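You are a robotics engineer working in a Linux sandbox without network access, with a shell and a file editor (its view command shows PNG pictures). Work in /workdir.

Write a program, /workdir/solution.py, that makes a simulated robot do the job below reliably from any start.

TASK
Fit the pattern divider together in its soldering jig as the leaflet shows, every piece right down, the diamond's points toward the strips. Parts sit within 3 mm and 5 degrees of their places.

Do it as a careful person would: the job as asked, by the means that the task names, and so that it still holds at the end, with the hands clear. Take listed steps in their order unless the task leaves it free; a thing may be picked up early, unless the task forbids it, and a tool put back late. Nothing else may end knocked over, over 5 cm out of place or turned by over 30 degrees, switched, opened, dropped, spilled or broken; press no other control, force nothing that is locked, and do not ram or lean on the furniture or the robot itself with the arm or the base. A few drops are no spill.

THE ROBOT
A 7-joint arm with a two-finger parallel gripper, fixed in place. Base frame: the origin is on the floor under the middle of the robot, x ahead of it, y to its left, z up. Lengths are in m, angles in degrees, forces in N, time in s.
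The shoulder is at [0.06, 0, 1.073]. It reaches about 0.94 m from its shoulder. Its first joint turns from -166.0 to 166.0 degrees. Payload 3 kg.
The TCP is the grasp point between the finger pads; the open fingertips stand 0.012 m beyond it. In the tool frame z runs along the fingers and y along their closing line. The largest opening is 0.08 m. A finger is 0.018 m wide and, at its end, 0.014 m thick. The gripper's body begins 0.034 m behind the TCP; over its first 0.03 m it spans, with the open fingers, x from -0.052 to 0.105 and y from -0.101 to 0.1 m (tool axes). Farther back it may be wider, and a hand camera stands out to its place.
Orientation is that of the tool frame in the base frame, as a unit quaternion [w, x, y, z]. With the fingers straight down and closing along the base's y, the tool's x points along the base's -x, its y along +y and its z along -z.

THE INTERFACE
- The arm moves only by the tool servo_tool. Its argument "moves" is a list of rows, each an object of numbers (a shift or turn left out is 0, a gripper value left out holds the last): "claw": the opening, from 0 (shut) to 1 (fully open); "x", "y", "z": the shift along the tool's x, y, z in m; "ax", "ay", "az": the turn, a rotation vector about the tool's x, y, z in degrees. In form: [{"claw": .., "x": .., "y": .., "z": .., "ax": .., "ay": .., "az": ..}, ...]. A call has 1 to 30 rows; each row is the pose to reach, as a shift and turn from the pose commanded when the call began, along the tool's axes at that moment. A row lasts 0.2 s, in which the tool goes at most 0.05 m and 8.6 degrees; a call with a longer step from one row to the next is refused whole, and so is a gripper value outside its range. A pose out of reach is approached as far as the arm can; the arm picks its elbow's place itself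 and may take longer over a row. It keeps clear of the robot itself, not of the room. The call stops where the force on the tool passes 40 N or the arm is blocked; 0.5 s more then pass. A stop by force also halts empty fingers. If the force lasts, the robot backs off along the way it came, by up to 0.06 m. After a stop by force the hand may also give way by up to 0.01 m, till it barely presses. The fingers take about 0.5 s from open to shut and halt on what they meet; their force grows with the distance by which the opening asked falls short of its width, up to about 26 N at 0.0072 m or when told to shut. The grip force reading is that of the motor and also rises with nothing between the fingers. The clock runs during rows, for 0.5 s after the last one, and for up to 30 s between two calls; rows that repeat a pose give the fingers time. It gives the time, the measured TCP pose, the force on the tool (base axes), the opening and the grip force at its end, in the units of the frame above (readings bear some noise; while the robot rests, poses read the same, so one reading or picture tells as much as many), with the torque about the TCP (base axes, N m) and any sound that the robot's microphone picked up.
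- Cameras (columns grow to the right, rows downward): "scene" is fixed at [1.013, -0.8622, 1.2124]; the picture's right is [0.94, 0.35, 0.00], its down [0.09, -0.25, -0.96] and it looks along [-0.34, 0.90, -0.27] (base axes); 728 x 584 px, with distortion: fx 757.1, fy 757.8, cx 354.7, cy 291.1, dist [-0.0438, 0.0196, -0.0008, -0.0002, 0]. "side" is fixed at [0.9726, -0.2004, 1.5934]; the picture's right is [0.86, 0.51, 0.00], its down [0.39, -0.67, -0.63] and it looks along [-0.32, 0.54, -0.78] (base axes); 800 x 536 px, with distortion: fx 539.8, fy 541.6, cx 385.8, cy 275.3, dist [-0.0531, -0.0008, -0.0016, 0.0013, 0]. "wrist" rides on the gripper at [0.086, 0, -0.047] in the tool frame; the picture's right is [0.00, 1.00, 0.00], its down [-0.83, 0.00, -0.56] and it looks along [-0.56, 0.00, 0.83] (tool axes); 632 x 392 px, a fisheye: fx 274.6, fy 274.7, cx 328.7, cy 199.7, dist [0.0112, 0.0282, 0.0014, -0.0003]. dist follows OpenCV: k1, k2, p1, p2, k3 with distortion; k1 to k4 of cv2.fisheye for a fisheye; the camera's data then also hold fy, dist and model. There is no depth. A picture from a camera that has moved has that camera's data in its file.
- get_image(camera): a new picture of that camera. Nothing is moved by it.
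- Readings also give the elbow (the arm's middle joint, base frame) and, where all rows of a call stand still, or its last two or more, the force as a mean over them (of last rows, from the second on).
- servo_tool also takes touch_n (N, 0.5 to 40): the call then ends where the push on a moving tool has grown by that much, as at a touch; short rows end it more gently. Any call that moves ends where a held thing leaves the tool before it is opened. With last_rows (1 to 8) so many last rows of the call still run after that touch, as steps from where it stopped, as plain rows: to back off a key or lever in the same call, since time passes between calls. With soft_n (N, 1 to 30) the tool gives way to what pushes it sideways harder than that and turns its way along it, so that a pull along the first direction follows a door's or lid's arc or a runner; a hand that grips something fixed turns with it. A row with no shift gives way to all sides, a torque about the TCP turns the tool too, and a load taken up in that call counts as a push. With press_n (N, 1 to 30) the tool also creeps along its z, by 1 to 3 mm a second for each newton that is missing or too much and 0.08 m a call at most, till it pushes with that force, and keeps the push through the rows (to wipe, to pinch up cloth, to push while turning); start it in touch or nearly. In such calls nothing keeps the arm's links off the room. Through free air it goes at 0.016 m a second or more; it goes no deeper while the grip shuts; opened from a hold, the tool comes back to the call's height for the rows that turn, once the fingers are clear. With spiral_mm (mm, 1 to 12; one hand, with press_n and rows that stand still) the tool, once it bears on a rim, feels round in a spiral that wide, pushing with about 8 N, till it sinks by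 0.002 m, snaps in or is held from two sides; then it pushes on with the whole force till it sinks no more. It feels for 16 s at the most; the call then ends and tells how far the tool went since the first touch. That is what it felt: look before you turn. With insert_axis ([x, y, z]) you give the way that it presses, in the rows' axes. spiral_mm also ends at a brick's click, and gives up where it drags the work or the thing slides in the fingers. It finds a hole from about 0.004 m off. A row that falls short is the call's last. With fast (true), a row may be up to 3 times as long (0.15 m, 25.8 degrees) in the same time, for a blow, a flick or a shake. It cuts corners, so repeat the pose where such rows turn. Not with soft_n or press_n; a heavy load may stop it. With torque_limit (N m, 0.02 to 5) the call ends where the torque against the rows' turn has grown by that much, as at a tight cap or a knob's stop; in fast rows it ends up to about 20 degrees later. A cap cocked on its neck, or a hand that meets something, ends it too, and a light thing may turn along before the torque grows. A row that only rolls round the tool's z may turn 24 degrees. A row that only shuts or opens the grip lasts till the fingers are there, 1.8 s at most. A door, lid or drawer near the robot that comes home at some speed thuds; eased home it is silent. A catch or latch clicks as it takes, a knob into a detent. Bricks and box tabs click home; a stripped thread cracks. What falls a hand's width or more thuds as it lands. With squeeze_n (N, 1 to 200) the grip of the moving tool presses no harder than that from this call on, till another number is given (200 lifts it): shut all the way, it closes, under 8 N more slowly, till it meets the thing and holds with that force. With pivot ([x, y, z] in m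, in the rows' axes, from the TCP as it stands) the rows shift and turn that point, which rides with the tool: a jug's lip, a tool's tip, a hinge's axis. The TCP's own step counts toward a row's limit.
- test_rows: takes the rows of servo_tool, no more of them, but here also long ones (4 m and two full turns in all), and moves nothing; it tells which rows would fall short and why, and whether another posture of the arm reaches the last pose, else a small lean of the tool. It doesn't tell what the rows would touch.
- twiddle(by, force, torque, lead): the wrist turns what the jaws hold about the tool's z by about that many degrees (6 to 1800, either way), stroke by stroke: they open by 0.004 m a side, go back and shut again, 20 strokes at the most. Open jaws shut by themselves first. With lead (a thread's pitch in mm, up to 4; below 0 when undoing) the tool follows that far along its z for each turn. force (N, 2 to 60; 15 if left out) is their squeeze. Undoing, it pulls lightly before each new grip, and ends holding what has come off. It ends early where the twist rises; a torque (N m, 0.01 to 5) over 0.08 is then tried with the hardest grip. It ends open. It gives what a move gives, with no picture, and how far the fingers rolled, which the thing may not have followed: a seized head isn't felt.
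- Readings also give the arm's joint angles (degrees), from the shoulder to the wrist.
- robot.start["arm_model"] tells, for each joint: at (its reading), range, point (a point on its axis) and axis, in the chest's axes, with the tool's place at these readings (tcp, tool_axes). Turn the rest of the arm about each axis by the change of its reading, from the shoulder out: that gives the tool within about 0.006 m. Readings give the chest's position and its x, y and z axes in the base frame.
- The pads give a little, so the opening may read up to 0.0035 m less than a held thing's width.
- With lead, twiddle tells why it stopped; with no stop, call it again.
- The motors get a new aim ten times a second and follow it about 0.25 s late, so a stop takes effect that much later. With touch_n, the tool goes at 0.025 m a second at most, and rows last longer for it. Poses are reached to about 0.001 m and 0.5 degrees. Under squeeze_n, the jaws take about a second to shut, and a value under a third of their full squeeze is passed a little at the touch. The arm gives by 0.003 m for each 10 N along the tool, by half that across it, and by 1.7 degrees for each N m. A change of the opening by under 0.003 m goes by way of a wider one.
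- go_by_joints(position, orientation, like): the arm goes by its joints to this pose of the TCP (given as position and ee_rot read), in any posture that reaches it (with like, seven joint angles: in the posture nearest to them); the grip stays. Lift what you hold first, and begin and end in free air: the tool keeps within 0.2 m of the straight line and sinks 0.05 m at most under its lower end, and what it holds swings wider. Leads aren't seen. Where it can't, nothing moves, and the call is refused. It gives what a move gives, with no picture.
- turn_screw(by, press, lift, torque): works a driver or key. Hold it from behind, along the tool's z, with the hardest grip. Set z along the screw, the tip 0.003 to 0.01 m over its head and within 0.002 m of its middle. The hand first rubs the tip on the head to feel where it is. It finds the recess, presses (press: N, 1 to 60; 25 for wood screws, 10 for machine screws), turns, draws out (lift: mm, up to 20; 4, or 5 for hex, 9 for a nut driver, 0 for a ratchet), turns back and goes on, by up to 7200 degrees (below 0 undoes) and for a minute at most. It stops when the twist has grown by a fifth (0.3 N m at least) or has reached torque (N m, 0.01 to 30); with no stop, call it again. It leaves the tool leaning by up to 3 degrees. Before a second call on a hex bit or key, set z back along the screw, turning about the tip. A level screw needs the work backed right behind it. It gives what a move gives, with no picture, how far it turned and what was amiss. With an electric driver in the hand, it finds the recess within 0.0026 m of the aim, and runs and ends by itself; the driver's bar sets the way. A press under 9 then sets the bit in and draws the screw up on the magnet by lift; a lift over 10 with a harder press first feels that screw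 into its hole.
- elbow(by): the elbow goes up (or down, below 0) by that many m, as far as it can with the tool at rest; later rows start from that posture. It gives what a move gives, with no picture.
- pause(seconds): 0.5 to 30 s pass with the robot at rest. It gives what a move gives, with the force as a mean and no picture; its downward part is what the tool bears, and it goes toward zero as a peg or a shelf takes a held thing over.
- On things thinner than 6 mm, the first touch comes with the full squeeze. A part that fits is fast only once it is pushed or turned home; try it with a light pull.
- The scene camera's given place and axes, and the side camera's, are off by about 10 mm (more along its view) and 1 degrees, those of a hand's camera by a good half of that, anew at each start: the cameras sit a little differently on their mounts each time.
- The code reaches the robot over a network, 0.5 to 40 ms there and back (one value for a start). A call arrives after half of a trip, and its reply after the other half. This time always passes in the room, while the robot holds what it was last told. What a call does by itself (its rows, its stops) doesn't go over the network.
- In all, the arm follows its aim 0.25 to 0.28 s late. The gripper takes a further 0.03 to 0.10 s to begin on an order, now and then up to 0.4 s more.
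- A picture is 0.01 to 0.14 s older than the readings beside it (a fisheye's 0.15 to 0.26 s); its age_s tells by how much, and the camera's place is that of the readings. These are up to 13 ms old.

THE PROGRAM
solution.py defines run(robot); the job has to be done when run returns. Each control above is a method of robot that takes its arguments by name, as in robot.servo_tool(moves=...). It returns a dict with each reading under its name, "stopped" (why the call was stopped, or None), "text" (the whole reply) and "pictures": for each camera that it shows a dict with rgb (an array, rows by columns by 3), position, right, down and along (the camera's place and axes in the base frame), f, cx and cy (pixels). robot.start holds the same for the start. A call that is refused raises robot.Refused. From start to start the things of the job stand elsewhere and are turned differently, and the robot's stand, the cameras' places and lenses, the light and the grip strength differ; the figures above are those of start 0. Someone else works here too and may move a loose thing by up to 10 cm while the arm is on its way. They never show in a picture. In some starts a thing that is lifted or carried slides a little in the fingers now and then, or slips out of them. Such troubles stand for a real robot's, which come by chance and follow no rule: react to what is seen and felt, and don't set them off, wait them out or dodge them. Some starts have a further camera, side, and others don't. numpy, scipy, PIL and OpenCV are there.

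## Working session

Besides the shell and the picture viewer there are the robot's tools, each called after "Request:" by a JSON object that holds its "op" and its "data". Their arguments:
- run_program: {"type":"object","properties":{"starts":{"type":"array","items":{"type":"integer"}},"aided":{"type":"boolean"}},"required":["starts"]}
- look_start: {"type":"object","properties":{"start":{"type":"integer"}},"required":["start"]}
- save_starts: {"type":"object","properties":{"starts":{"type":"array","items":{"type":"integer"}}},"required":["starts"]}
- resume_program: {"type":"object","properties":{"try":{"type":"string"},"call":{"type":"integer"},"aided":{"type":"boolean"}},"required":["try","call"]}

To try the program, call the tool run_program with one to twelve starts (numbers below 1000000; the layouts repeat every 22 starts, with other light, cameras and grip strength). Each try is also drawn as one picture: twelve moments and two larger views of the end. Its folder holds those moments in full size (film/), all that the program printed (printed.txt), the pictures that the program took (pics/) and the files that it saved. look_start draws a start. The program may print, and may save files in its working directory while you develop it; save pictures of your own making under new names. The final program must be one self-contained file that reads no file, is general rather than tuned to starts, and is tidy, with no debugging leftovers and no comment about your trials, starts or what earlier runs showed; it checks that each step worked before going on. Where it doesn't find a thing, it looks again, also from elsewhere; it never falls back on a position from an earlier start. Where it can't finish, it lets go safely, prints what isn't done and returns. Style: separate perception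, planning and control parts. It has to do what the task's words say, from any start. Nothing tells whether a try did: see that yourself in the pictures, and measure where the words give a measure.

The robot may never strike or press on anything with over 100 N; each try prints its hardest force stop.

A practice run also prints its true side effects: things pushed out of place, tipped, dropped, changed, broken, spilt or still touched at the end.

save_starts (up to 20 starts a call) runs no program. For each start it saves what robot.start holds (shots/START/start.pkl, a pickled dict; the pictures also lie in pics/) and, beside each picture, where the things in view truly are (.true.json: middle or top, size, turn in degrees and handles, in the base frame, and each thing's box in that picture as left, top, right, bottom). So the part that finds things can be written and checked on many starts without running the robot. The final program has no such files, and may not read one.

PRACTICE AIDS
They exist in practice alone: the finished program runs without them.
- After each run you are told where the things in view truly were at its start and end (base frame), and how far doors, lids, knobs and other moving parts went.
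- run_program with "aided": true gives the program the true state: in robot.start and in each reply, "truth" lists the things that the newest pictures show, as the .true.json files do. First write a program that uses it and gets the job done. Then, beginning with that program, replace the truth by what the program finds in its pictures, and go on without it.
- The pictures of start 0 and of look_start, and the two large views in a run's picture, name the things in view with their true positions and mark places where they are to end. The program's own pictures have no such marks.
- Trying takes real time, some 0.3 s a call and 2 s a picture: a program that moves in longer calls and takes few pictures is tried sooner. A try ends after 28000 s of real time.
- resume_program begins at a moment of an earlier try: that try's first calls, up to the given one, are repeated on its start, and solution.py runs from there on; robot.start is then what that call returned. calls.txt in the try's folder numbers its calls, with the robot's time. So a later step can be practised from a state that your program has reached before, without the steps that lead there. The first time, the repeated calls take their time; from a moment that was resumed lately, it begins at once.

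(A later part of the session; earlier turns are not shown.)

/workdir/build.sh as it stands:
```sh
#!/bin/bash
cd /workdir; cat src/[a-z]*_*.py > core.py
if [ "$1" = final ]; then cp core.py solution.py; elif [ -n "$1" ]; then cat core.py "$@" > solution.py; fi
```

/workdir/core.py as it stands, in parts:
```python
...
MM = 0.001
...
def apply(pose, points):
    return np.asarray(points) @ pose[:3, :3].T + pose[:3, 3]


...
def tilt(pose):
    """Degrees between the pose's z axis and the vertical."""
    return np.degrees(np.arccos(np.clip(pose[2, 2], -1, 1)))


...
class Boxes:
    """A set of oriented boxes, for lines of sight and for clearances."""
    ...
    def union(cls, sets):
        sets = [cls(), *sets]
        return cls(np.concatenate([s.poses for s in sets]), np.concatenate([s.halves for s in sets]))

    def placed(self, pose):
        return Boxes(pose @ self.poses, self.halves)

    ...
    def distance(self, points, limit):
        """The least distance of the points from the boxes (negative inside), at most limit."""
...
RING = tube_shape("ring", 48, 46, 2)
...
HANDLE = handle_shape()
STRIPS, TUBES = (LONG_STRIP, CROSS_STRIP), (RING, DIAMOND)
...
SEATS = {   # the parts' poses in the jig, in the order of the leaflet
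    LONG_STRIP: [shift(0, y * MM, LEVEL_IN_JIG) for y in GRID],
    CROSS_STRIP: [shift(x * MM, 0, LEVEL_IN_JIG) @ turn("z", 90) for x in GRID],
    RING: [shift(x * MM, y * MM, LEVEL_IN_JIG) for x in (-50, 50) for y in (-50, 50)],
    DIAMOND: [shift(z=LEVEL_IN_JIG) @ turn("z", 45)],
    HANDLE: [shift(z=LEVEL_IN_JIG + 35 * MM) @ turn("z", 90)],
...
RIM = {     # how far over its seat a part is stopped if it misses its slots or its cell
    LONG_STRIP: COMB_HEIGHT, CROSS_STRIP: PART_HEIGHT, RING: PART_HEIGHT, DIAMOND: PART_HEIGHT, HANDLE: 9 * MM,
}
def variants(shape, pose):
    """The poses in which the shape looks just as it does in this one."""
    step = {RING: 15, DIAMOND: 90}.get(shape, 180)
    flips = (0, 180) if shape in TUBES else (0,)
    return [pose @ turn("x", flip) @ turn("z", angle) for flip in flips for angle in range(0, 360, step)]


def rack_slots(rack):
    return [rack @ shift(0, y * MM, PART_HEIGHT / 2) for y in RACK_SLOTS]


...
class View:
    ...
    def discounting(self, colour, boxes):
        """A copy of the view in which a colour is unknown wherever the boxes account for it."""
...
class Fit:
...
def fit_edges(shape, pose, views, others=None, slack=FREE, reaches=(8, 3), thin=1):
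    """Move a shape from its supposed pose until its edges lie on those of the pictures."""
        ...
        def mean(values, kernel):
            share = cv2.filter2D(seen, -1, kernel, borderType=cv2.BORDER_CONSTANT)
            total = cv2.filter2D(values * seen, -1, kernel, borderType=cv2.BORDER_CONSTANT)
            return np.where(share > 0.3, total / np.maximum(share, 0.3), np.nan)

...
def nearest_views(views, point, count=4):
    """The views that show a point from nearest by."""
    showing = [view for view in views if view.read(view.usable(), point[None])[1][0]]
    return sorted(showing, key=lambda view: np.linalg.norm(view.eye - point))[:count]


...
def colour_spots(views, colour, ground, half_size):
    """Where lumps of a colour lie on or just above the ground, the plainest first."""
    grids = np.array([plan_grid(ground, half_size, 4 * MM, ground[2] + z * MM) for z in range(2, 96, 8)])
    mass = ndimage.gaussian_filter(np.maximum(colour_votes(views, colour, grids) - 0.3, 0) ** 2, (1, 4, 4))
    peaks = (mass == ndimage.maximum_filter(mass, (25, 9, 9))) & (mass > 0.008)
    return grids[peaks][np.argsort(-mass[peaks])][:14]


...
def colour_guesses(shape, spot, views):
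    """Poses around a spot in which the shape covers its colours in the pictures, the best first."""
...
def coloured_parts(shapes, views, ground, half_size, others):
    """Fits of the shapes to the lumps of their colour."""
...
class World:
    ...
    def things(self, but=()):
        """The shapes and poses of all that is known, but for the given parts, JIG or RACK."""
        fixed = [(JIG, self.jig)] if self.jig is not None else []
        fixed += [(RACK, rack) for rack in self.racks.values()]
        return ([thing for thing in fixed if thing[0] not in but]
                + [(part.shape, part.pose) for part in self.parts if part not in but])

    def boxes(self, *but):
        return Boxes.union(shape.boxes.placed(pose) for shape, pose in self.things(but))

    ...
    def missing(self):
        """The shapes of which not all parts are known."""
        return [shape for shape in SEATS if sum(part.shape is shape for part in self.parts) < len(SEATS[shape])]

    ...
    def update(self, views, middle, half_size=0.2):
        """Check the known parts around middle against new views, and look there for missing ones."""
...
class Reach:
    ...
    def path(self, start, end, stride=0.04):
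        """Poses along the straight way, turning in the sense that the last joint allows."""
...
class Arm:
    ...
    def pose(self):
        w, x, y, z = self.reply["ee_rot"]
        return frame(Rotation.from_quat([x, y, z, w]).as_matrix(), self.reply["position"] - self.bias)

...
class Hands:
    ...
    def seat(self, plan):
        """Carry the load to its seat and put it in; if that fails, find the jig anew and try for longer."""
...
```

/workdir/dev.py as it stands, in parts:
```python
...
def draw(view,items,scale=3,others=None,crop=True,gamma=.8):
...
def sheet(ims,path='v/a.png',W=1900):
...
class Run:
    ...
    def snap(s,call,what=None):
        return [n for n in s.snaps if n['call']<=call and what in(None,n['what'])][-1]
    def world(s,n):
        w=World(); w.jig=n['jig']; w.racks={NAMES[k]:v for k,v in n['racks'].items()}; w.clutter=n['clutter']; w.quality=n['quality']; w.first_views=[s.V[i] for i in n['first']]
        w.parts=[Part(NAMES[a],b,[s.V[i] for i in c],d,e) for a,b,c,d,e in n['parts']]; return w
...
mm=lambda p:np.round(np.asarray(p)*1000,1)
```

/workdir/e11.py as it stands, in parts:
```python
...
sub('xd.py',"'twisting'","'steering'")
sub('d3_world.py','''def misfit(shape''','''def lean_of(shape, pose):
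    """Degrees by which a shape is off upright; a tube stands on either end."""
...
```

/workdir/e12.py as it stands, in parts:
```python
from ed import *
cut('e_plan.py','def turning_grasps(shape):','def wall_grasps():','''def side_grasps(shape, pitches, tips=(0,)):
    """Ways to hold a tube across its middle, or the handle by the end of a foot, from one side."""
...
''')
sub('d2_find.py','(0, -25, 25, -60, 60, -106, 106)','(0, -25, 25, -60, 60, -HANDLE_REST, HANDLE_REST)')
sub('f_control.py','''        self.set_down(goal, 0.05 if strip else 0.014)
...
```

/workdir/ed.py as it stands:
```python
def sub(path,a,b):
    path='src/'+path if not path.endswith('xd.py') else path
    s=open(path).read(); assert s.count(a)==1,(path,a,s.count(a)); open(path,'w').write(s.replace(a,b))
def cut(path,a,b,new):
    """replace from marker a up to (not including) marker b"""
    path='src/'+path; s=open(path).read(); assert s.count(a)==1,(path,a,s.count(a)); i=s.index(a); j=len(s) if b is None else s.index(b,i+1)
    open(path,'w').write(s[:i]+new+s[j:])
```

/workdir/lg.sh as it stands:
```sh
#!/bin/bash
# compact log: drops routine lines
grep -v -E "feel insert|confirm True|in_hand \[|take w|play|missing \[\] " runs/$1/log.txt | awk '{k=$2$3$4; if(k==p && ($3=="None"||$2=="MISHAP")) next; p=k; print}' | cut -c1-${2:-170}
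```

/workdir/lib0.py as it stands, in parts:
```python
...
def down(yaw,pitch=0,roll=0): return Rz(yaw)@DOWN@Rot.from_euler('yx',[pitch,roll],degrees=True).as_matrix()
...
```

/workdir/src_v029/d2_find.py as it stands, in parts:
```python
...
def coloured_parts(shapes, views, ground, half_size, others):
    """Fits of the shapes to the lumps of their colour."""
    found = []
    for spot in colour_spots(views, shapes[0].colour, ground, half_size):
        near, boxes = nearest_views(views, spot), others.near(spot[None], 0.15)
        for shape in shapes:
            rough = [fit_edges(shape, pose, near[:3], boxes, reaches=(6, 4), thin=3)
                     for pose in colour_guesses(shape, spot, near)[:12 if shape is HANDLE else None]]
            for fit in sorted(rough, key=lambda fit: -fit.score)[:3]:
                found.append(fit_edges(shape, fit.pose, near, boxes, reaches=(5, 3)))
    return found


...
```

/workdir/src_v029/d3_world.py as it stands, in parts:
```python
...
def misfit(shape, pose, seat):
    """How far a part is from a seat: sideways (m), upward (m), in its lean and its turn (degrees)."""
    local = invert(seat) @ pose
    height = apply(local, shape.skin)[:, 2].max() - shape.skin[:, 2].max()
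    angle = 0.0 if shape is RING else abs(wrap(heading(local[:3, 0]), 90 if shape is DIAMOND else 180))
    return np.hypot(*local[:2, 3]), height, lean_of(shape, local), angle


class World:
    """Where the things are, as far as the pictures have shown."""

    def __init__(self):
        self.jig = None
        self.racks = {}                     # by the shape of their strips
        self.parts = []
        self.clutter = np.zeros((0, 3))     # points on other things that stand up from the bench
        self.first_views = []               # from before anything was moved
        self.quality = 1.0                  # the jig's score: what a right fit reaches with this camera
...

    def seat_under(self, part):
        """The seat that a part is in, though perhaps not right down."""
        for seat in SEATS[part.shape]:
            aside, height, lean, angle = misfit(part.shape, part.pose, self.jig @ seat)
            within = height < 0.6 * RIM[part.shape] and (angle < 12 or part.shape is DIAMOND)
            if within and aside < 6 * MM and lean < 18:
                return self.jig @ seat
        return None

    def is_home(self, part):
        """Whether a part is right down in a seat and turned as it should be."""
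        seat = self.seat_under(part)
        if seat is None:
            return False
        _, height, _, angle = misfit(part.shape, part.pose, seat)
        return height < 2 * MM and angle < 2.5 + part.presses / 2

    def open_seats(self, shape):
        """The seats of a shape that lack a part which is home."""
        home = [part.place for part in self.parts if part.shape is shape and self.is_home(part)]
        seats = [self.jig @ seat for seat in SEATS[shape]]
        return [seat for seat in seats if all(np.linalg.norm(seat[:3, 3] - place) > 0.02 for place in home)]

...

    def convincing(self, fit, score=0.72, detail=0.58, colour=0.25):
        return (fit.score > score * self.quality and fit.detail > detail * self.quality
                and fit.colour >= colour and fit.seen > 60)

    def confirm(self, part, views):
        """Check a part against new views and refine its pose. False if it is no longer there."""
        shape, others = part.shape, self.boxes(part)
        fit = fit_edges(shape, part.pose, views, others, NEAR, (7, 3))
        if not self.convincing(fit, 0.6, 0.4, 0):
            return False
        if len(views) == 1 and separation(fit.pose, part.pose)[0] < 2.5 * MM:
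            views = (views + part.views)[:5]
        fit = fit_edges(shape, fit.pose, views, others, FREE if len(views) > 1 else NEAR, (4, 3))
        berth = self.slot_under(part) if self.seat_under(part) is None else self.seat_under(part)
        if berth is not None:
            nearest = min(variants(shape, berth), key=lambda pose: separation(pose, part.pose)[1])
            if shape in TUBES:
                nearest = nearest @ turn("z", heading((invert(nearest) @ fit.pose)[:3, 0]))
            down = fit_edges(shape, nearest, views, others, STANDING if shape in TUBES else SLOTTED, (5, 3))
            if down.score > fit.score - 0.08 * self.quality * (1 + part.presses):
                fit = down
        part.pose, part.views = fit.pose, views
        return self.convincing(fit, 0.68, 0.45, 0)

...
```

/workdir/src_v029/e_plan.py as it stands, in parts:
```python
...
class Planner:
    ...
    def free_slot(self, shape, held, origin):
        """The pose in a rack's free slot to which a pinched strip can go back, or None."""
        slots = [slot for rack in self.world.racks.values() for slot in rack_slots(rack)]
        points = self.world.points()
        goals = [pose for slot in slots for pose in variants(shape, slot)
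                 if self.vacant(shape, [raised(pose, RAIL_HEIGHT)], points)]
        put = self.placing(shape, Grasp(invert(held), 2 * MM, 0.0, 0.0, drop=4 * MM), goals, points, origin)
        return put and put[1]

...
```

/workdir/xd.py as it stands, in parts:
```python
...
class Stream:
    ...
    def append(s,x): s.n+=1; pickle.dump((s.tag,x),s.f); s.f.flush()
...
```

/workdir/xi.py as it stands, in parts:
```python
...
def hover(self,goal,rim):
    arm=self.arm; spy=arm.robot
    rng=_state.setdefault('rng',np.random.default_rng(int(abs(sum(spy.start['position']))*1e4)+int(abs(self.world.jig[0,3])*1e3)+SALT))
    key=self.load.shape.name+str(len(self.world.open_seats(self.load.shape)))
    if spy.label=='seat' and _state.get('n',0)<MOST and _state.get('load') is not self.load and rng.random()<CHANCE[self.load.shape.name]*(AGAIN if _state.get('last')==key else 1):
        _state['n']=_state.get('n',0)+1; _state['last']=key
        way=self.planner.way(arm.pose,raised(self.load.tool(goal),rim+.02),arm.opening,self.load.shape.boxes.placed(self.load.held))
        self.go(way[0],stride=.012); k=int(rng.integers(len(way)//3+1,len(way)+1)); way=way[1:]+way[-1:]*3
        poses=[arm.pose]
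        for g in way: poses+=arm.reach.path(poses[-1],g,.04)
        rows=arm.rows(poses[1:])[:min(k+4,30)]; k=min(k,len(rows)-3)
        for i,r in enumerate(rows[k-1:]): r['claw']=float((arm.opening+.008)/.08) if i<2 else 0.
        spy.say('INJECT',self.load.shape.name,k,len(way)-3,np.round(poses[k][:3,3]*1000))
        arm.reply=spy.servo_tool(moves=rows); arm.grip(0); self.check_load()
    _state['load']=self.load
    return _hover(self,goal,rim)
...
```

```bash
cd /workdir && python - <<'E'
from ed import *
cut('d3_world.py','''    def seat_under(self, part):''','''    def is_home(self, part):''','''    def seats(self, shape):
        return [self.jig @ seat for seat in SEATS[shape]]

    def slots(self, shape):
        return [slot for rack in self.racks.values() for slot in rack_slots(rack) if shape in STRIPS]

    def seat_under(self, part):
        """The seat that a part is in, though perhaps not right down."""
        return berth_of(part, self.seats(part.shape), 6 * MM, 0.6 * RIM[part.shape], 18, 12)

    def slot_under(self, part):
        """The rack's slot in which a strip stands."""
        return berth_of(part, self.slots(part.shape), 4 * MM, 2.5 * MM, 18, 2)

''')
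cut('d3_world.py','''        seats = [self.jig @ seat for seat in SEATS[shape]]
        return [seat for seat in seats if all(''','''    def convincing(''','''        return [seat for seat in self.seats(shape) if all(np.linalg.norm(seat[:3, 3] - p) > 0.02 for p in home)]

''')
sub('d3_world.py','''class World:
''','''def berth_of(part, berths, *limits):
    """The first of some seats or slots against which a part's misfit is within limits, or None."""
    for berth in berths:
        aside, height, lean, angle = misfit(part.shape, part.pose, berth)
        if np.all(np.array([aside, abs(height), lean, 0 if part.shape in TUBES else angle]) < limits):
            return berth
    return None


class World:
''')
sub('d3_world.py','''        berth = self.slot_under(part) if self.seat_under(part) is None else self.seat_under(part)
''','''        berth = berth_of(part, self.seats(shape) + self.slots(shape), 12 * MM, 0.6 * RIM[shape], 40, 12)
''')
sub('d3_world.py','''            if down.score > fit.score - 0.08 * self.quality * (1 + part.presses):
''','''            impossible = others.distance(apply(fit.pose, shape.skin), 0.01) < -3.5 * MM
            if down.score > fit.score - 0.08 * self.quality * (1 + part.presses + 2 * impossible):
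''')
sub('e_plan.py','''        slots = [slot for rack in self.world.racks.values() for slot in rack_slots(rack)]
        points = self.world.points()
        goals = [pose for slot in slots for pose in variants(shape, slot)
''','''        points = self.world.points()
        goals = [pose for slot in self.world.slots(shape) for pose in variants(shape, slot)
''')
E
./build.sh; python mkres.py 029_start43 322 plan | cut -c1-300; ./build.sh xd.py xr.py
```

```text
snapshot at 322 plan [('handle', [819.5, 204.2, 780.1]), ('diamond', [598.3, 161.7, 753.2]), ('ring', [256.6, 610.5, 762.0]), ('long strip', [620.2, 505.6, 783.5]), ('long strip', [590.9, 475.7, 782.0]), ('long strip', [555.2, 440.2, 782.1]), ('long strip', [519.8, 404.9, 782.2]), ('cross strip', [5
```

Request:
{"op": "resume_program", "data": {"try": "029_start43", "call": 322}}

```text
start 43: the program ran to its end; ended at 737 s after 185 calls; force stops 0; side effects: none; picture: runs/030_start43/film.png
truly, at the start (base frame, m): soldering jig middle [0.573, 0.46, 0.765], turned -45.0 degrees; long brass strip middle [0.477, 0.718, 0.762], turned -45.0 degrees; tinned cross strip middle [0.718, 0.385, 0.762], turned 45.0 degrees; copper ring middle [0.257, 0.612, 0.762], turned -5.0 degrees; long brass strip middle [0.448, 0.688, 0.762], turned -45.0 degrees; tinned cross strip middle [0.747, 0.356, 0.762], turned 45.0 degrees; copper ring middle [0.365, 0.578, 0.762], turned -150.0 degrees; long brass strip middle [0.418, 0.658, 0.762], turned -45.0 degrees; tinned cross strip middle [0.777, 0.326, 0.762], turned 45.0 degrees; copper ring middle [0.395, 0.401, 0.762], turned -44.0 degrees; long brass strip middle [0.388, 0.629, 0.762], turned -45.0 degrees; tinned cross strip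 middle [0.807, 0.296, 0.762], turned 45.0 degrees; copper ring middle [0.588, 0.255, 0.762], turned 113.0 degrees; copper diamond middle [0.598, 0.163, 0.753], turned 22.0 degrees; bridge handle middle [0.82, 0.206, 0.78], turned 128.0 degrees
truly, at the end (base frame, m): soldering jig middle [0.573, 0.46, 0.765], turned -45.0 degrees; long brass strip middle [0.52, 0.406, 0.782], turned -45.0 degrees; tinned cross strip middle [0.52, 0.512, 0.782], turned 45.0 degrees; copper ring middle [0.572, 0.39, 0.782], turned -35.0 degrees; long brass strip middle [0.555, 0.442, 0.782], turned -45.0 degrees; tinned cross strip middle [0.555, 0.477, 0.782], turned 45.0 degrees; copper ring middle [0.502, 0.46, 0.782], turned 136.0 degrees; long brass strip middle [0.591, 0.477, 0.782], turned -45.0 degrees; tinned cross strip middle [0.591, 0.442, 0.782], turned 45.0 degrees; copper ring middle [0.645, 0.459, 0.782], turned -43.0 degrees; long brass strip middle [0.626, 0.512, 0.782], turned -45.0 degrees; tinned cross strip middle [0.627, 0.406, 0.782], turned 45.0 degrees; copper ring middle [0.573, 0.531, 0.782], turned 121.0 degrees; copper diamond middle [0.573, 0.461, 0.782], turned 90.0 degrees; bridge handle middle [0.573, 0.459, 0.817], turned 135.0 degrees; divider board middle [0.566, 0.452, 0.75], turned -45.0 degrees
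Mishap: no long strip was found that the hand can take.
Mishap: the ring is not in the fingers.
The divider is fitted together.
```

```bash
cd /workdir; ./lg.sh 030_start43 200 | head -40; for s in 40 41 42 44 45; do echo == $s; ./lg.sh 029_start$s 150 | grep -v "next_plan seat .* tilt [0-3] " | grep -v "^36 " | head -40; done
```

```text
3 survey q 0.66 jig [572.7 458.4 749. ] 135.0 bias [0.2 1.3 0. ] mount [ 3.1  2.1 15.6 -0.6 -0.3 -0.2] clutter 53 823.0 0s
3 next_plan None long strip
28 next_plan park ring [576.3 385.2 792.2] tilt 90 cost 28.9 hold [16.7  0.   3. ] lean 80 roll 0 j7 -102 6.6s
41 feel set_down 3 T [0.5 0.4 8.8] [0.2 0.  0.4] [-1.  1. -2.]
56 adopt ring [667.1 248.4 762.4] tilt 0 0.96 0.96 0.44
56 next_plan seat ring [256.6 610.5 762. ] tilt 0 cost 0.1 hold [ 0.  0. 15.] lean 0 roll 0 j7 -33 0.1s
63 MISHAP in take the ring is not in the fingers [256.7 610.5 777.8]
75 adopt ring [324.3 572.  762.6] tilt 0 1.02 1.00 0.54
75 next_plan seat ring [324.3 572.  762.6] tilt 0 cost 0.1 hold [ 0.  0. 15.] lean 0 roll 0 j7 -25 0.1s
93 next_plan seat ring [667.1 248.4 762.4] tilt 0 cost 0.1 hold [ 0.  0. 15.] lean 0 roll 0 j7 -38 0.0s
123 next_plan seat diamond [597.8 161.6 753.1] tilt 1 cost 0.4 hold [ 0.  0. 15.] lean 0 roll 0 j7 -5 0.0s
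153 next_plan seat handle [819.5 204.2 780.1] tilt 1 cost 0.3 hold [ 0.  0. 24.] lean 0 roll 0 j7 -23 0.2s
== 40
45 update [785.1  30.5 776. ] missing ['long strip', 'ring'] 10.4s
45 survey q 0.76 jig [700.8 287.9 748.4] 46.8 bias [ 1.4 -0.3  0. ] mount [-5.  -1.7  1.6 -0.7 -0.5  0.1] clutter 4 808.6 30s
239 INJECT ring 8 8 [699. 359. 843.]
241 MISHAP in seat the ring is not in the fingers [699.6 359.6 842.2]
253 adopt ring [674.1 358.  807.7] tilt 0 1.09 1.08 0.59
270 next_plan seat ring [623.6  84.4 759.4] tilt 19 cost 0.4 hold [ 0.  0. 15.] lean 0 roll 0 j7 -39 0.0s
295 next_plan seat ring [440.  271.3 760. ] tilt 22 cost 0.7 hold [ 0.  0. 15.] lean 0 roll 0 j7 -9 0.0s
303 INJECT ring 5 7 [575. 281. 844.]
305 MISHAP in seat the ring is not in the fingers [629.8 287.2 842.5]
317 adopt ring [495.3 292.1 761.7] tilt 0 1.00 1.03 0.57
347 next_plan seat diamond [748.9 -38.5 760. ] tilt 21 cost 2.6 hold [ 0.  0. 15.] lean 0 roll 0 j7 -11 0.0s
385 INJECT handle 13 13 [701. 288. 876.]
387 MISHAP in seat the handle is not in the fingers [700.3 289.  876.6]
400 adopt handle [712.6 268.9 799.5] tilt 0 0.91 0.86 0.64
== 41
146 MISHAP in seat the cross strip is not in the fingers [782.1 319.9 800.2]
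273 MISHAP in seat the ring is not in the fingers [493.6 395.8 844.6]
303 next_plan seat ring [619.7 140.2 757.5] tilt 12 cost 0.2 hold [ 0.  0. 15.] lean 0 roll 0 j7 -32 0.0s
311 INJECT ring 7 7 [561. 288. 845.]
313 MISHAP in seat the ring is not in the fingers [553.1 310.8 845.9]
325 next_plan park ring [602.8 247.3 772.2] tilt 90 cost 24.7 hold [0. 0. 0.] lean 70 roll 0 j7 -111 2.3s
337 feel set_down 3 T [0.4 0.4 8.2] [ 0.2 -0.2 -0.7] [ 2.  1. -1.]
430 INJECT handle 11 13 [627. 329. 870.]
432 MISHAP in seat the handle is not in the fingers [562.6 383.5 870.7]
445 next_plan seat handle [645.9 317.3 801.8] tilt 18 cost 1.0 hold [ 0.  0. 24.] lean 0 roll 0 j7 -78 0.1s
== 42
183 jig_in_place False
269 INJECT ring 6 6 [575. 344. 843.]
271 MISHAP in seat the ring is not in the fingers [573.1 343.  843.7]
283 adopt ring [581.3 325.8 808.1] tilt 0 1.11 1.10 0.57
342 confirm False diamond [770.3 161.1 761.6] 0.09 0.13 0.00 533 
342 MISHAP in approach the diamond is no longer where it was [770.3 161.1 761.6]
354 adopt diamond [811.7 190.  761.7] tilt 0 1.09 1.08 0.57
411 next_plan park handle [916.1 113.9 757.2] tilt 105 cost 20.8 hold [ 75. -14. -26.] lean 110 roll 0 j7 -132 0.5s
423 feel set_down 3 T [-0.6 -1.   8.5] [-0.5  0.6  0.2] [11.  2. -1.]
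437 adopt handle [739.4 163.2 765.5] tilt 105 0.95 0.96 0.67
437 next_plan park handle [739.4 163.2 765.5] tilt 105 cost 24.5 hold [ 75. -14. -26.] lean 70 roll 0 j7 -28 2.3s
449 feel set_down 3 T [-0.2  0.9  8.5] [-0.8 -0.1  0.4] [ 0. -3.  2.]
464 adopt handle [742.2 174.4 780. ] tilt 0 1.01 0.97 0.67
472 INJECT handle 20 20 [579. 414. 870.]
474 MISHAP in seat the handle is not in the fingers [579.8 414.3 869.7]
486 adopt handle [585.4 408.5 826.1] tilt 0 0.96 0.88 0.73
== 44
61 INJECT long strip 7 8 [614. 433. 820.]
63 MISHAP in seat the long strip is not in the fingers [632.8 411.5 818.1]
77 adopt long strip [602.1 449.5 791.3] tilt 5 1.12 0.96 0.65
77 next_plan seat long strip [602.1 449.5 791.3] tilt 5 cost 1.0 hold [0. 0. 6.] lean 0 roll 0 j7 -98 0.1s
86 INJECT long strip 2 2 [632. 411. 825.]
88 MISHAP in seat the long strip is not in the fingers [631.7 411.5 824.1]
101 adopt long strip [619.4 428.6 789.4] tilt 4 1.11 1.06 0.68
101 next_plan seat long strip [619.4 428.6 789.4] tilt 4 cost 1.0 hold [0. 0. 6.] lean 0 roll 0 j7 -100 0.1s
250 next_plan seat ring [409.  350.8 757.2] tilt 12 cost 0.4 hold [ 0.  0. 15.] lean 0 roll 0 j7 -0 0.1s
268 next_plan seat ring [596.5 182.2 759.6] tilt 18 cost 0.4 hold [ 0.  0. 15.] lean 0 roll 0 j7 -28 0.1s
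286 next_plan seat ring [337.4 429.1 757.5] tilt 14 cost 0.5 hold [ 0.  0. 15.] lean 0 roll 0 j7 13 0.0s
294 INJECT ring 9 11 [564. 342. 844.]
296 MISHAP in seat the ring is not in the fingers [616.4 322.5 842.9]
308 adopt ring [499.4 301.2 762.1] tilt 0 1.12 1.11 0.64
325 next_plan seat ring [277.  504.1 759.6] tilt 21 cost 1.0 hold [ 0.  0. 15.] lean 0 roll 0 j7 20 0.0s
362 INJECT diamond 5 10 [691. 241. 843.]
364 MISHAP in seat the diamond is not in the fingers [641.4 342.7 844.1]
376 adopt diamond [695.3 230.6 762.3] tilt 0 1.12 1.09 0.67
406 next_plan seat handle [850.8  62.6 775.4] tilt 4 cost 0.6 hold [ 0.  0. 24.] lean 0 roll 0 j7 -68 0.2s
414 INJECT handle 9 14 [715. 251. 869.]
416 MISHAP in seat the handle is not in the fingers [648.9 346.2 870.8]
428 adopt handle [726.8 241.  779.8] tilt 1 0.97 0.92 0.75
== 45
211 INJECT ring 6 12 [458. 474. 843.]
213 MISHAP in seat the ring is not in the fingers [564.9 425.1 842.7]
225 adopt ring [440.5 481.9 761.8] tilt 0 0.98 0.99 0.46
251 INJECT ring 7 13 [411. 495. 813.]
253 MISHAP in seat the ring is not in the fingers [518.4 470.6 843. ]
265 adopt ring [382.9 498.4 762.3] tilt 0 1.06 1.07 0.61
283 next_plan seat ring [535.6 166.5 758.6] tilt 15 cost 0.3 hold [ 0.  0. 15.] lean 0 roll 0 j7 -27 0.1s
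291 INJECT ring 6 6 [574. 318. 843.]
293 MISHAP in seat the ring is not in the fingers [574.3 317.9 843.1]
305 update [574.3 317.9 843.1] missing ['ring'] 1.4s
318 update [535.6 166.5 758.6] missing ['ring'] 0.4s
330 adopt ring [574.8 317.6 797.8] tilt 58 1.04 1.03 0.65
330 next_plan park ring [574.8 317.6 797.8] tilt 58 cost 28.0 hold [10.9  0.  13. ] lean 40 roll 0 j7 108 4.2s
344 feel set_down 3 T [-0.5  0.2  8.1] [1.3 0.3 0.6] [-4. -1. -2.]
359 adopt ring [623.7 216.2 762.2] tilt 1 0.91 0.91 0.41
377 next_plan seat ring [352.5 349.6 758.6] tilt 15 cost 0.5 hold [ 0.  0. 15.] lean 0 roll 0 j7 7 0.0s
410 confirm False diamond [692.5  83.1 761.9] 0.02 0.03 0.00 594 
410 MISHAP in approach the diamond is no longer where it was [692.5  83.1 761.9]
422 adopt diamond [647.6 142.7 761.3] tilt 2 0.86 0.78 0.39
430 INJECT diamond 10 9 [574. 390. 843.]
432 MISHAP in seat the diamond is not in the fingers [573.4 388.8 842.3]
444 adopt diamond [573.6 363.1 808.1] tilt 0 1.06 1.03 0.51
483 INJECT handle 8 12 [656. 312. 870.]
485 MISHAP in seat the handle is not in the fingers [574.2 390.  870.1]
497 adopt handle [671.1 298.  779.9] tilt 1 1.06 0.92 0.72
```

```bash
cd /workdir && cat > t45.py <<'E'
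from dev import *
ims=[]
for name,call,later in (('029_start43',284,322),('029_start45',305,330)):
    R=Run(name); n=R.snap(call,'update'); w=R.world(n); V=[R.V[i] for i in n['views']]; g=np.r_[n['middle'][:2],w.ground]
    T=R.world(R.snap(later,'plan')).parts[-1]; print(name,T.shape.name,mm(T.place))
    known=Boxes.union(s.boxes.placed(p) for s,p in w.things() if s.colour=='copper'); fresh=[v.discounting('copper',known) for v in V]
    print(' spots',mm(colour_spots(fresh,'copper',g,.25)))
    f=fit_edges(RING,T.pose,fresh,w.boxes(),reaches=(5,3)); print(' true %.2f %.2f %.2f %d w%d'%(f.score/w.quality,f.detail/w.quality,f.colour,f.seen,f.witnesses),mm(w.boxes().distance(apply(f.pose,RING.skin),.01)))
    F=coloured_parts([RING],fresh,g,.25,w.boxes())
    for f in sorted(F,key=lambda f:-f.merit)[:4]: print('  ',mm(f.pose[:3,3]),'t%d %.2f %.2f %.2f %d w%d'%(tilt(f.pose),f.score/w.quality,f.detail/w.quality,f.colour,f.seen,f.witnesses))
    ims+=[draw(v,[(RING,T.pose)],3) for v in V]
sheet(ims)
E
python t45.py
```

```text
029_start43 ring [576.  385.1 792.5]
 spots [[576.8 381.1 791. ]
 [796.8 201.1 799. ]]
 true 1.06 1.10 0.58 1300 w4 0.7
   [585.4 381.5 773.7] t66 0.55 0.57 0.61 637 w4
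   [578.2 384.  791.6] t51 0.46 0.44 0.59 1239 w4
   [582.8 382.5 783.8] t33 0.45 0.45 0.57 1040 w4
029_start45 ring [574.8 317.6 797.8]
 spots [[576.3 319.9 798.8]
 [820.3 159.9 798.8]]
 true 1.09 1.10 0.79 1023 w4 -0.9
   [574.7 317.6 798.3] t58 0.70 0.76 0.80 1141 w4
   [575.2 316.4 796.2] t39 0.49 0.50 0.79 1343 w4
   [577.6 314.1 792.6] t49 0.46 0.46 0.71 1256 w4
```

View /workdir/v/a.png

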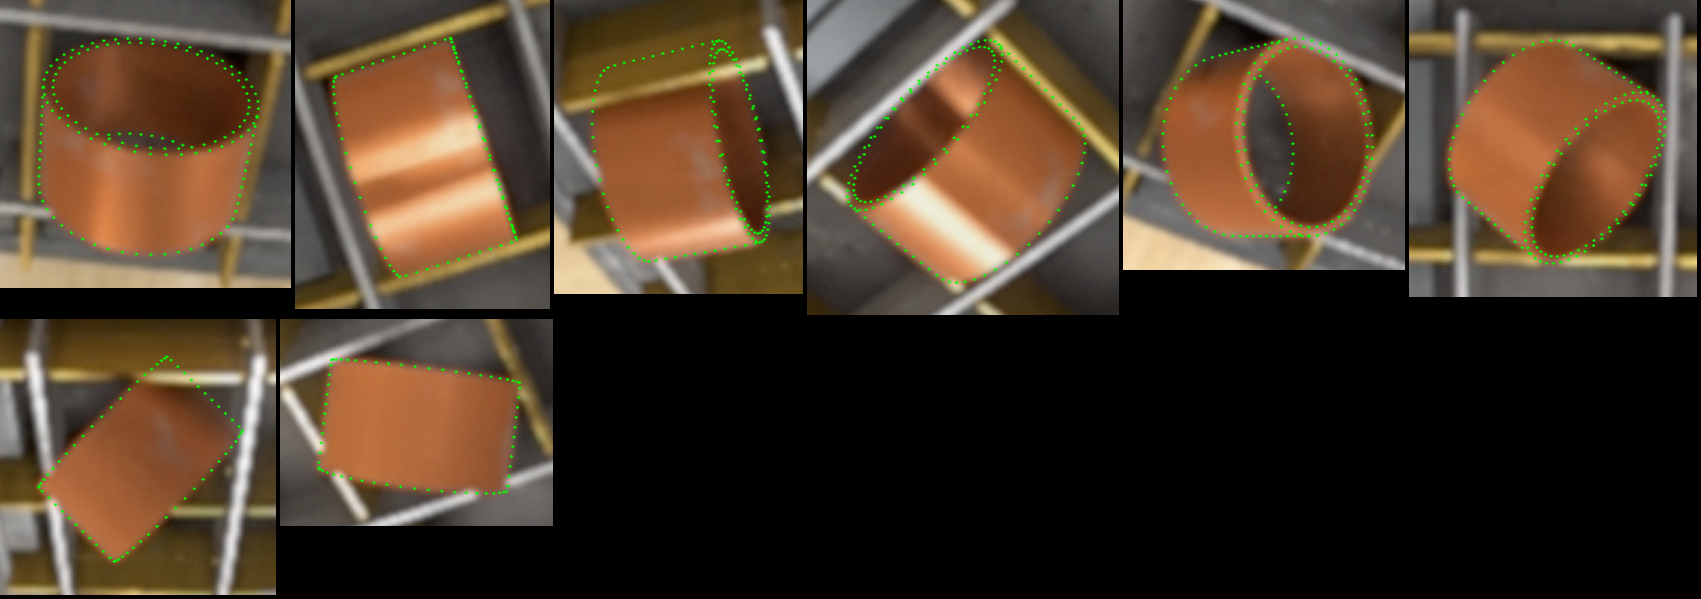

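```bash
cd /workdir && cat > t46.py <<'E'
from dev import *
import sys,core,glob
from multiprocessing import Pool
def cases(name):
    R=Run(name); S=R.snaps; out=[]
    for k,n in enumerate(S):
        if n['what']!='update' or len(n['views'])>5 or 'what' not in n: continue
        w=R.world(n)
        later=next((m for m in S[k:] if m['what']=='plan'),None)
        if later is None: continue
        w2=R.world(later)
        for p in w2.parts:
            if p.shape in STRIPS or p.shape not in w.missing(): continue
            if any(q.shape is p.shape and np.linalg.norm(q.place-p.place)<.012 for q in w.parts): continue
            g=np.r_[n['middle'][:2],w.ground]
            if np.linalg.norm(g-p.place)<.2: out.append((name,n['call'],w,[R.V[i] for i in n['views']],g,p))
    return out
def parts(shapes,views,ground,half,others,r1,r2,r3,N):
    found=[]
    for spot in colour_spots(views,shapes[0].colour,ground,half):
        near,boxes=nearest_views(views,spot),others.near(spot[None],.15)
        for shape in shapes:
            G=colour_guesses(shape,spot,near)[:12 if shape is HANDLE else None]
            rough=[fit_edges(shape,pose,near[:3],boxes,reaches=r1,thin=3) for pose in G]
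            F=[fit_edges(shape,f.pose,near,boxes,reaches=r2) for f in sorted(rough,key=lambda f:-f.score)[:N]]
            if F and r3: F.append(fit_edges(shape,max(F,key=lambda f:f.score).pose,near,boxes,reaches=r3))
            found+=F
    return found
VAR=[((6,4),(5,3),None,3),((6,4),(8,5,3),(5,3),3),((10,6,4),(5,3),(5,3),3),((12,7,4),(7,4,3),None,3)]
def work(name):
    res=[]
    try: C=cases(name)
    except Exception as e: return []
    for name,call,w,V,g,p in C:
        c=p.shape.colour; known=Boxes.union(s.boxes.placed(q) for s,q in w.things() if s.colour==c); fresh=[v.discounting(c,known) for v in V]
        r=[]
        for var in VAR:
            t=time.process_time(); F=[f for f in parts([p.shape],fresh,g,.25,w.boxes(),*var) if np.linalg.norm(f.pose[:3,3]-p.place)<.005]
            r.append((max([f.score/w.quality for f in F],default=0),time.process_time()-t))
        res.append(r); print(name,call,p.shape.name,'t%d'%tilt(p.pose),'d%d'%(np.linalg.norm(g-p.place)*1000),' '.join('%.2f'%a for a,b in r),flush=True)
    return res
if __name__=='__main__':
    names=[d[5:] for pat in('018','019','020','029','030','028') for d in sorted(glob.glob(f'runs/{pat}_*'))]
    with Pool(3,maxtasksperchild=1) as P: A=np.array(sum(P.map(work,names,1),[]))
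    print(len(A),'hit',(A[...,0]>.75).sum(0),'good',(A[...,0]>A[...,0].max(1,keepdims=True)-.07).sum(0),'time',A[...,1].mean(0))
E
nproc; OMP_NUM_THREADS=1 timeout 570 python t46.py | awk '{lo=9;hi=0;for(i=NF-3;i<=NF;i++){if($i<lo)lo=$i;if($i>hi)hi=$i}; if(hi-lo>0.06||lo<0.8||/hit/)print}'
```

```text
2
018_start13 404 ring t89 d68 0.00 0.00 0.00 0.00
018_start13 428 ring t89 d169 0.00 0.00 0.00 0.00
029_start43 284 ring t89 d43 0.46 0.46 0.61 1.06
029_start45 305 ring t58 d48 0.70 1.09 1.09 1.09
029_start45 318 ring t58 d163 0.55 1.04 1.03 1.02
029_start45 422 diamond t2 d75 0.86 0.94 0.93 0.87
49 hit [44 46 46 47] good [45 48 48 49] time [0.987 1.007 1.12  1.127]
```

```bash
cd /workdir && python - <<'E'
from ed import *
sub('d2_find.py','near[:3], boxes, reaches=(6, 4), thin=3)','near[:3], boxes, reaches=(12, 7, 4), thin=3)')
sub('d2_find.py','found.append(fit_edges(shape, fit.pose, near, boxes, reaches=(5, 3)))','found.append(fit_edges(shape, fit.pose, near, boxes, reaches=(7, 4, 3)))')
E
./build.sh; cat > t47.py <<'E'
# offline survey regression on logged runs: parts found by the two survey updates, against the logged world
from dev import *
import sys,glob
from multiprocessing import Pool
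def work(name):
    R=Run(name); U=[n for n in R.snaps if n['what']=='update' and len(n['views'])>5]
    if len(U)<2: return
    w=R.world(U[0]); t=time.process_time()
    for n in U[:2]: w.update([R.V[i] for i in n['views']],n['middle'],n['half'])
    w2=R.world(next(n for n in R.snaps if n['what']=='plan'))
    e=[min([np.linalg.norm(p.place-q.place)*1000 for q in w2.parts if q.shape is p.shape]) for p in w.parts]
    print(name,len(w.parts),[s.name for s in w.missing()],'max diff %.1f'%max(e),'%.0fs'%(time.process_time()-t),flush=True)
if __name__=='__main__':
    names=[d[5:] for pat in sys.argv[1:] for d in sorted(glob.glob(f'runs/{pat}_*')) if os.path.exists(d+'/log.pkl') or os.path.exists(d+'/log.stream')]
    with Pool(2,maxtasksperchild=1) as P: P.map(work,names,1)
E
OMP_NUM_THREADS=1 timeout 575 python t47.py 021 026 029
```

```text
021_start15 14 [] max diff 0.0 29s
021_start14 14 [] max diff 0.1 29s
021_start17 14 [] max diff 0.0 20s
021_start18 14 [] max diff 0.1 26s
021_start19 14 [] max diff 0.1 24s
021_start20 14 [] max diff 0.1 28s
021_start21 14 [] max diff 0.0 29s
026_start27 14 [] max diff 0.1 30s
026_start29 14 [] max diff 0.1 27s
026_start34 14 [] max diff 0.0 29s
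026_start35 14 [] max diff 0.1 25s
026_start36 14 [] max diff 0.0 27s
026_start37 14 [] max diff 0.0 30s
026_start38 14 [] max diff 0.0 19s
026_start39 14 [] max diff 0.0 26s
029_start40 14 [] max diff 0.1 22s
029_start41 14 [] max diff 0.1 18s
029_start42 14 [] max diff 0.1 26s
029_start43 14 [] max diff 0.0 21s
029_start44 14 [] max diff 0.0 29s
029_start45 14 [] max diff 0.1 19s
```

```bash
cd /workdir && sed -i "s/^SALT,CHANCE,AGAIN,MOST=.*/SALT,CHANCE,AGAIN,MOST=7,{'long strip':.3,'cross strip':.45,'ring':.25,'diamond':.6,'handle':.5},.3,5/; s/k=int(rng.integers(len(way)\/\/3+1,len(way)+1))/k=int(rng.integers(1,len(way)+1))/" xi.py && grep -n "rng.integers" xi.py | cut -c1-160 && ./build.sh xd.py xi.py && rm -rf src_v031 && cp -r src src_v031
```

```text
13:        self.go(way[0],stride=.012); k=int(rng.integers(1,len(way)+1)); way=way[1:]+way[-1:]*3
```

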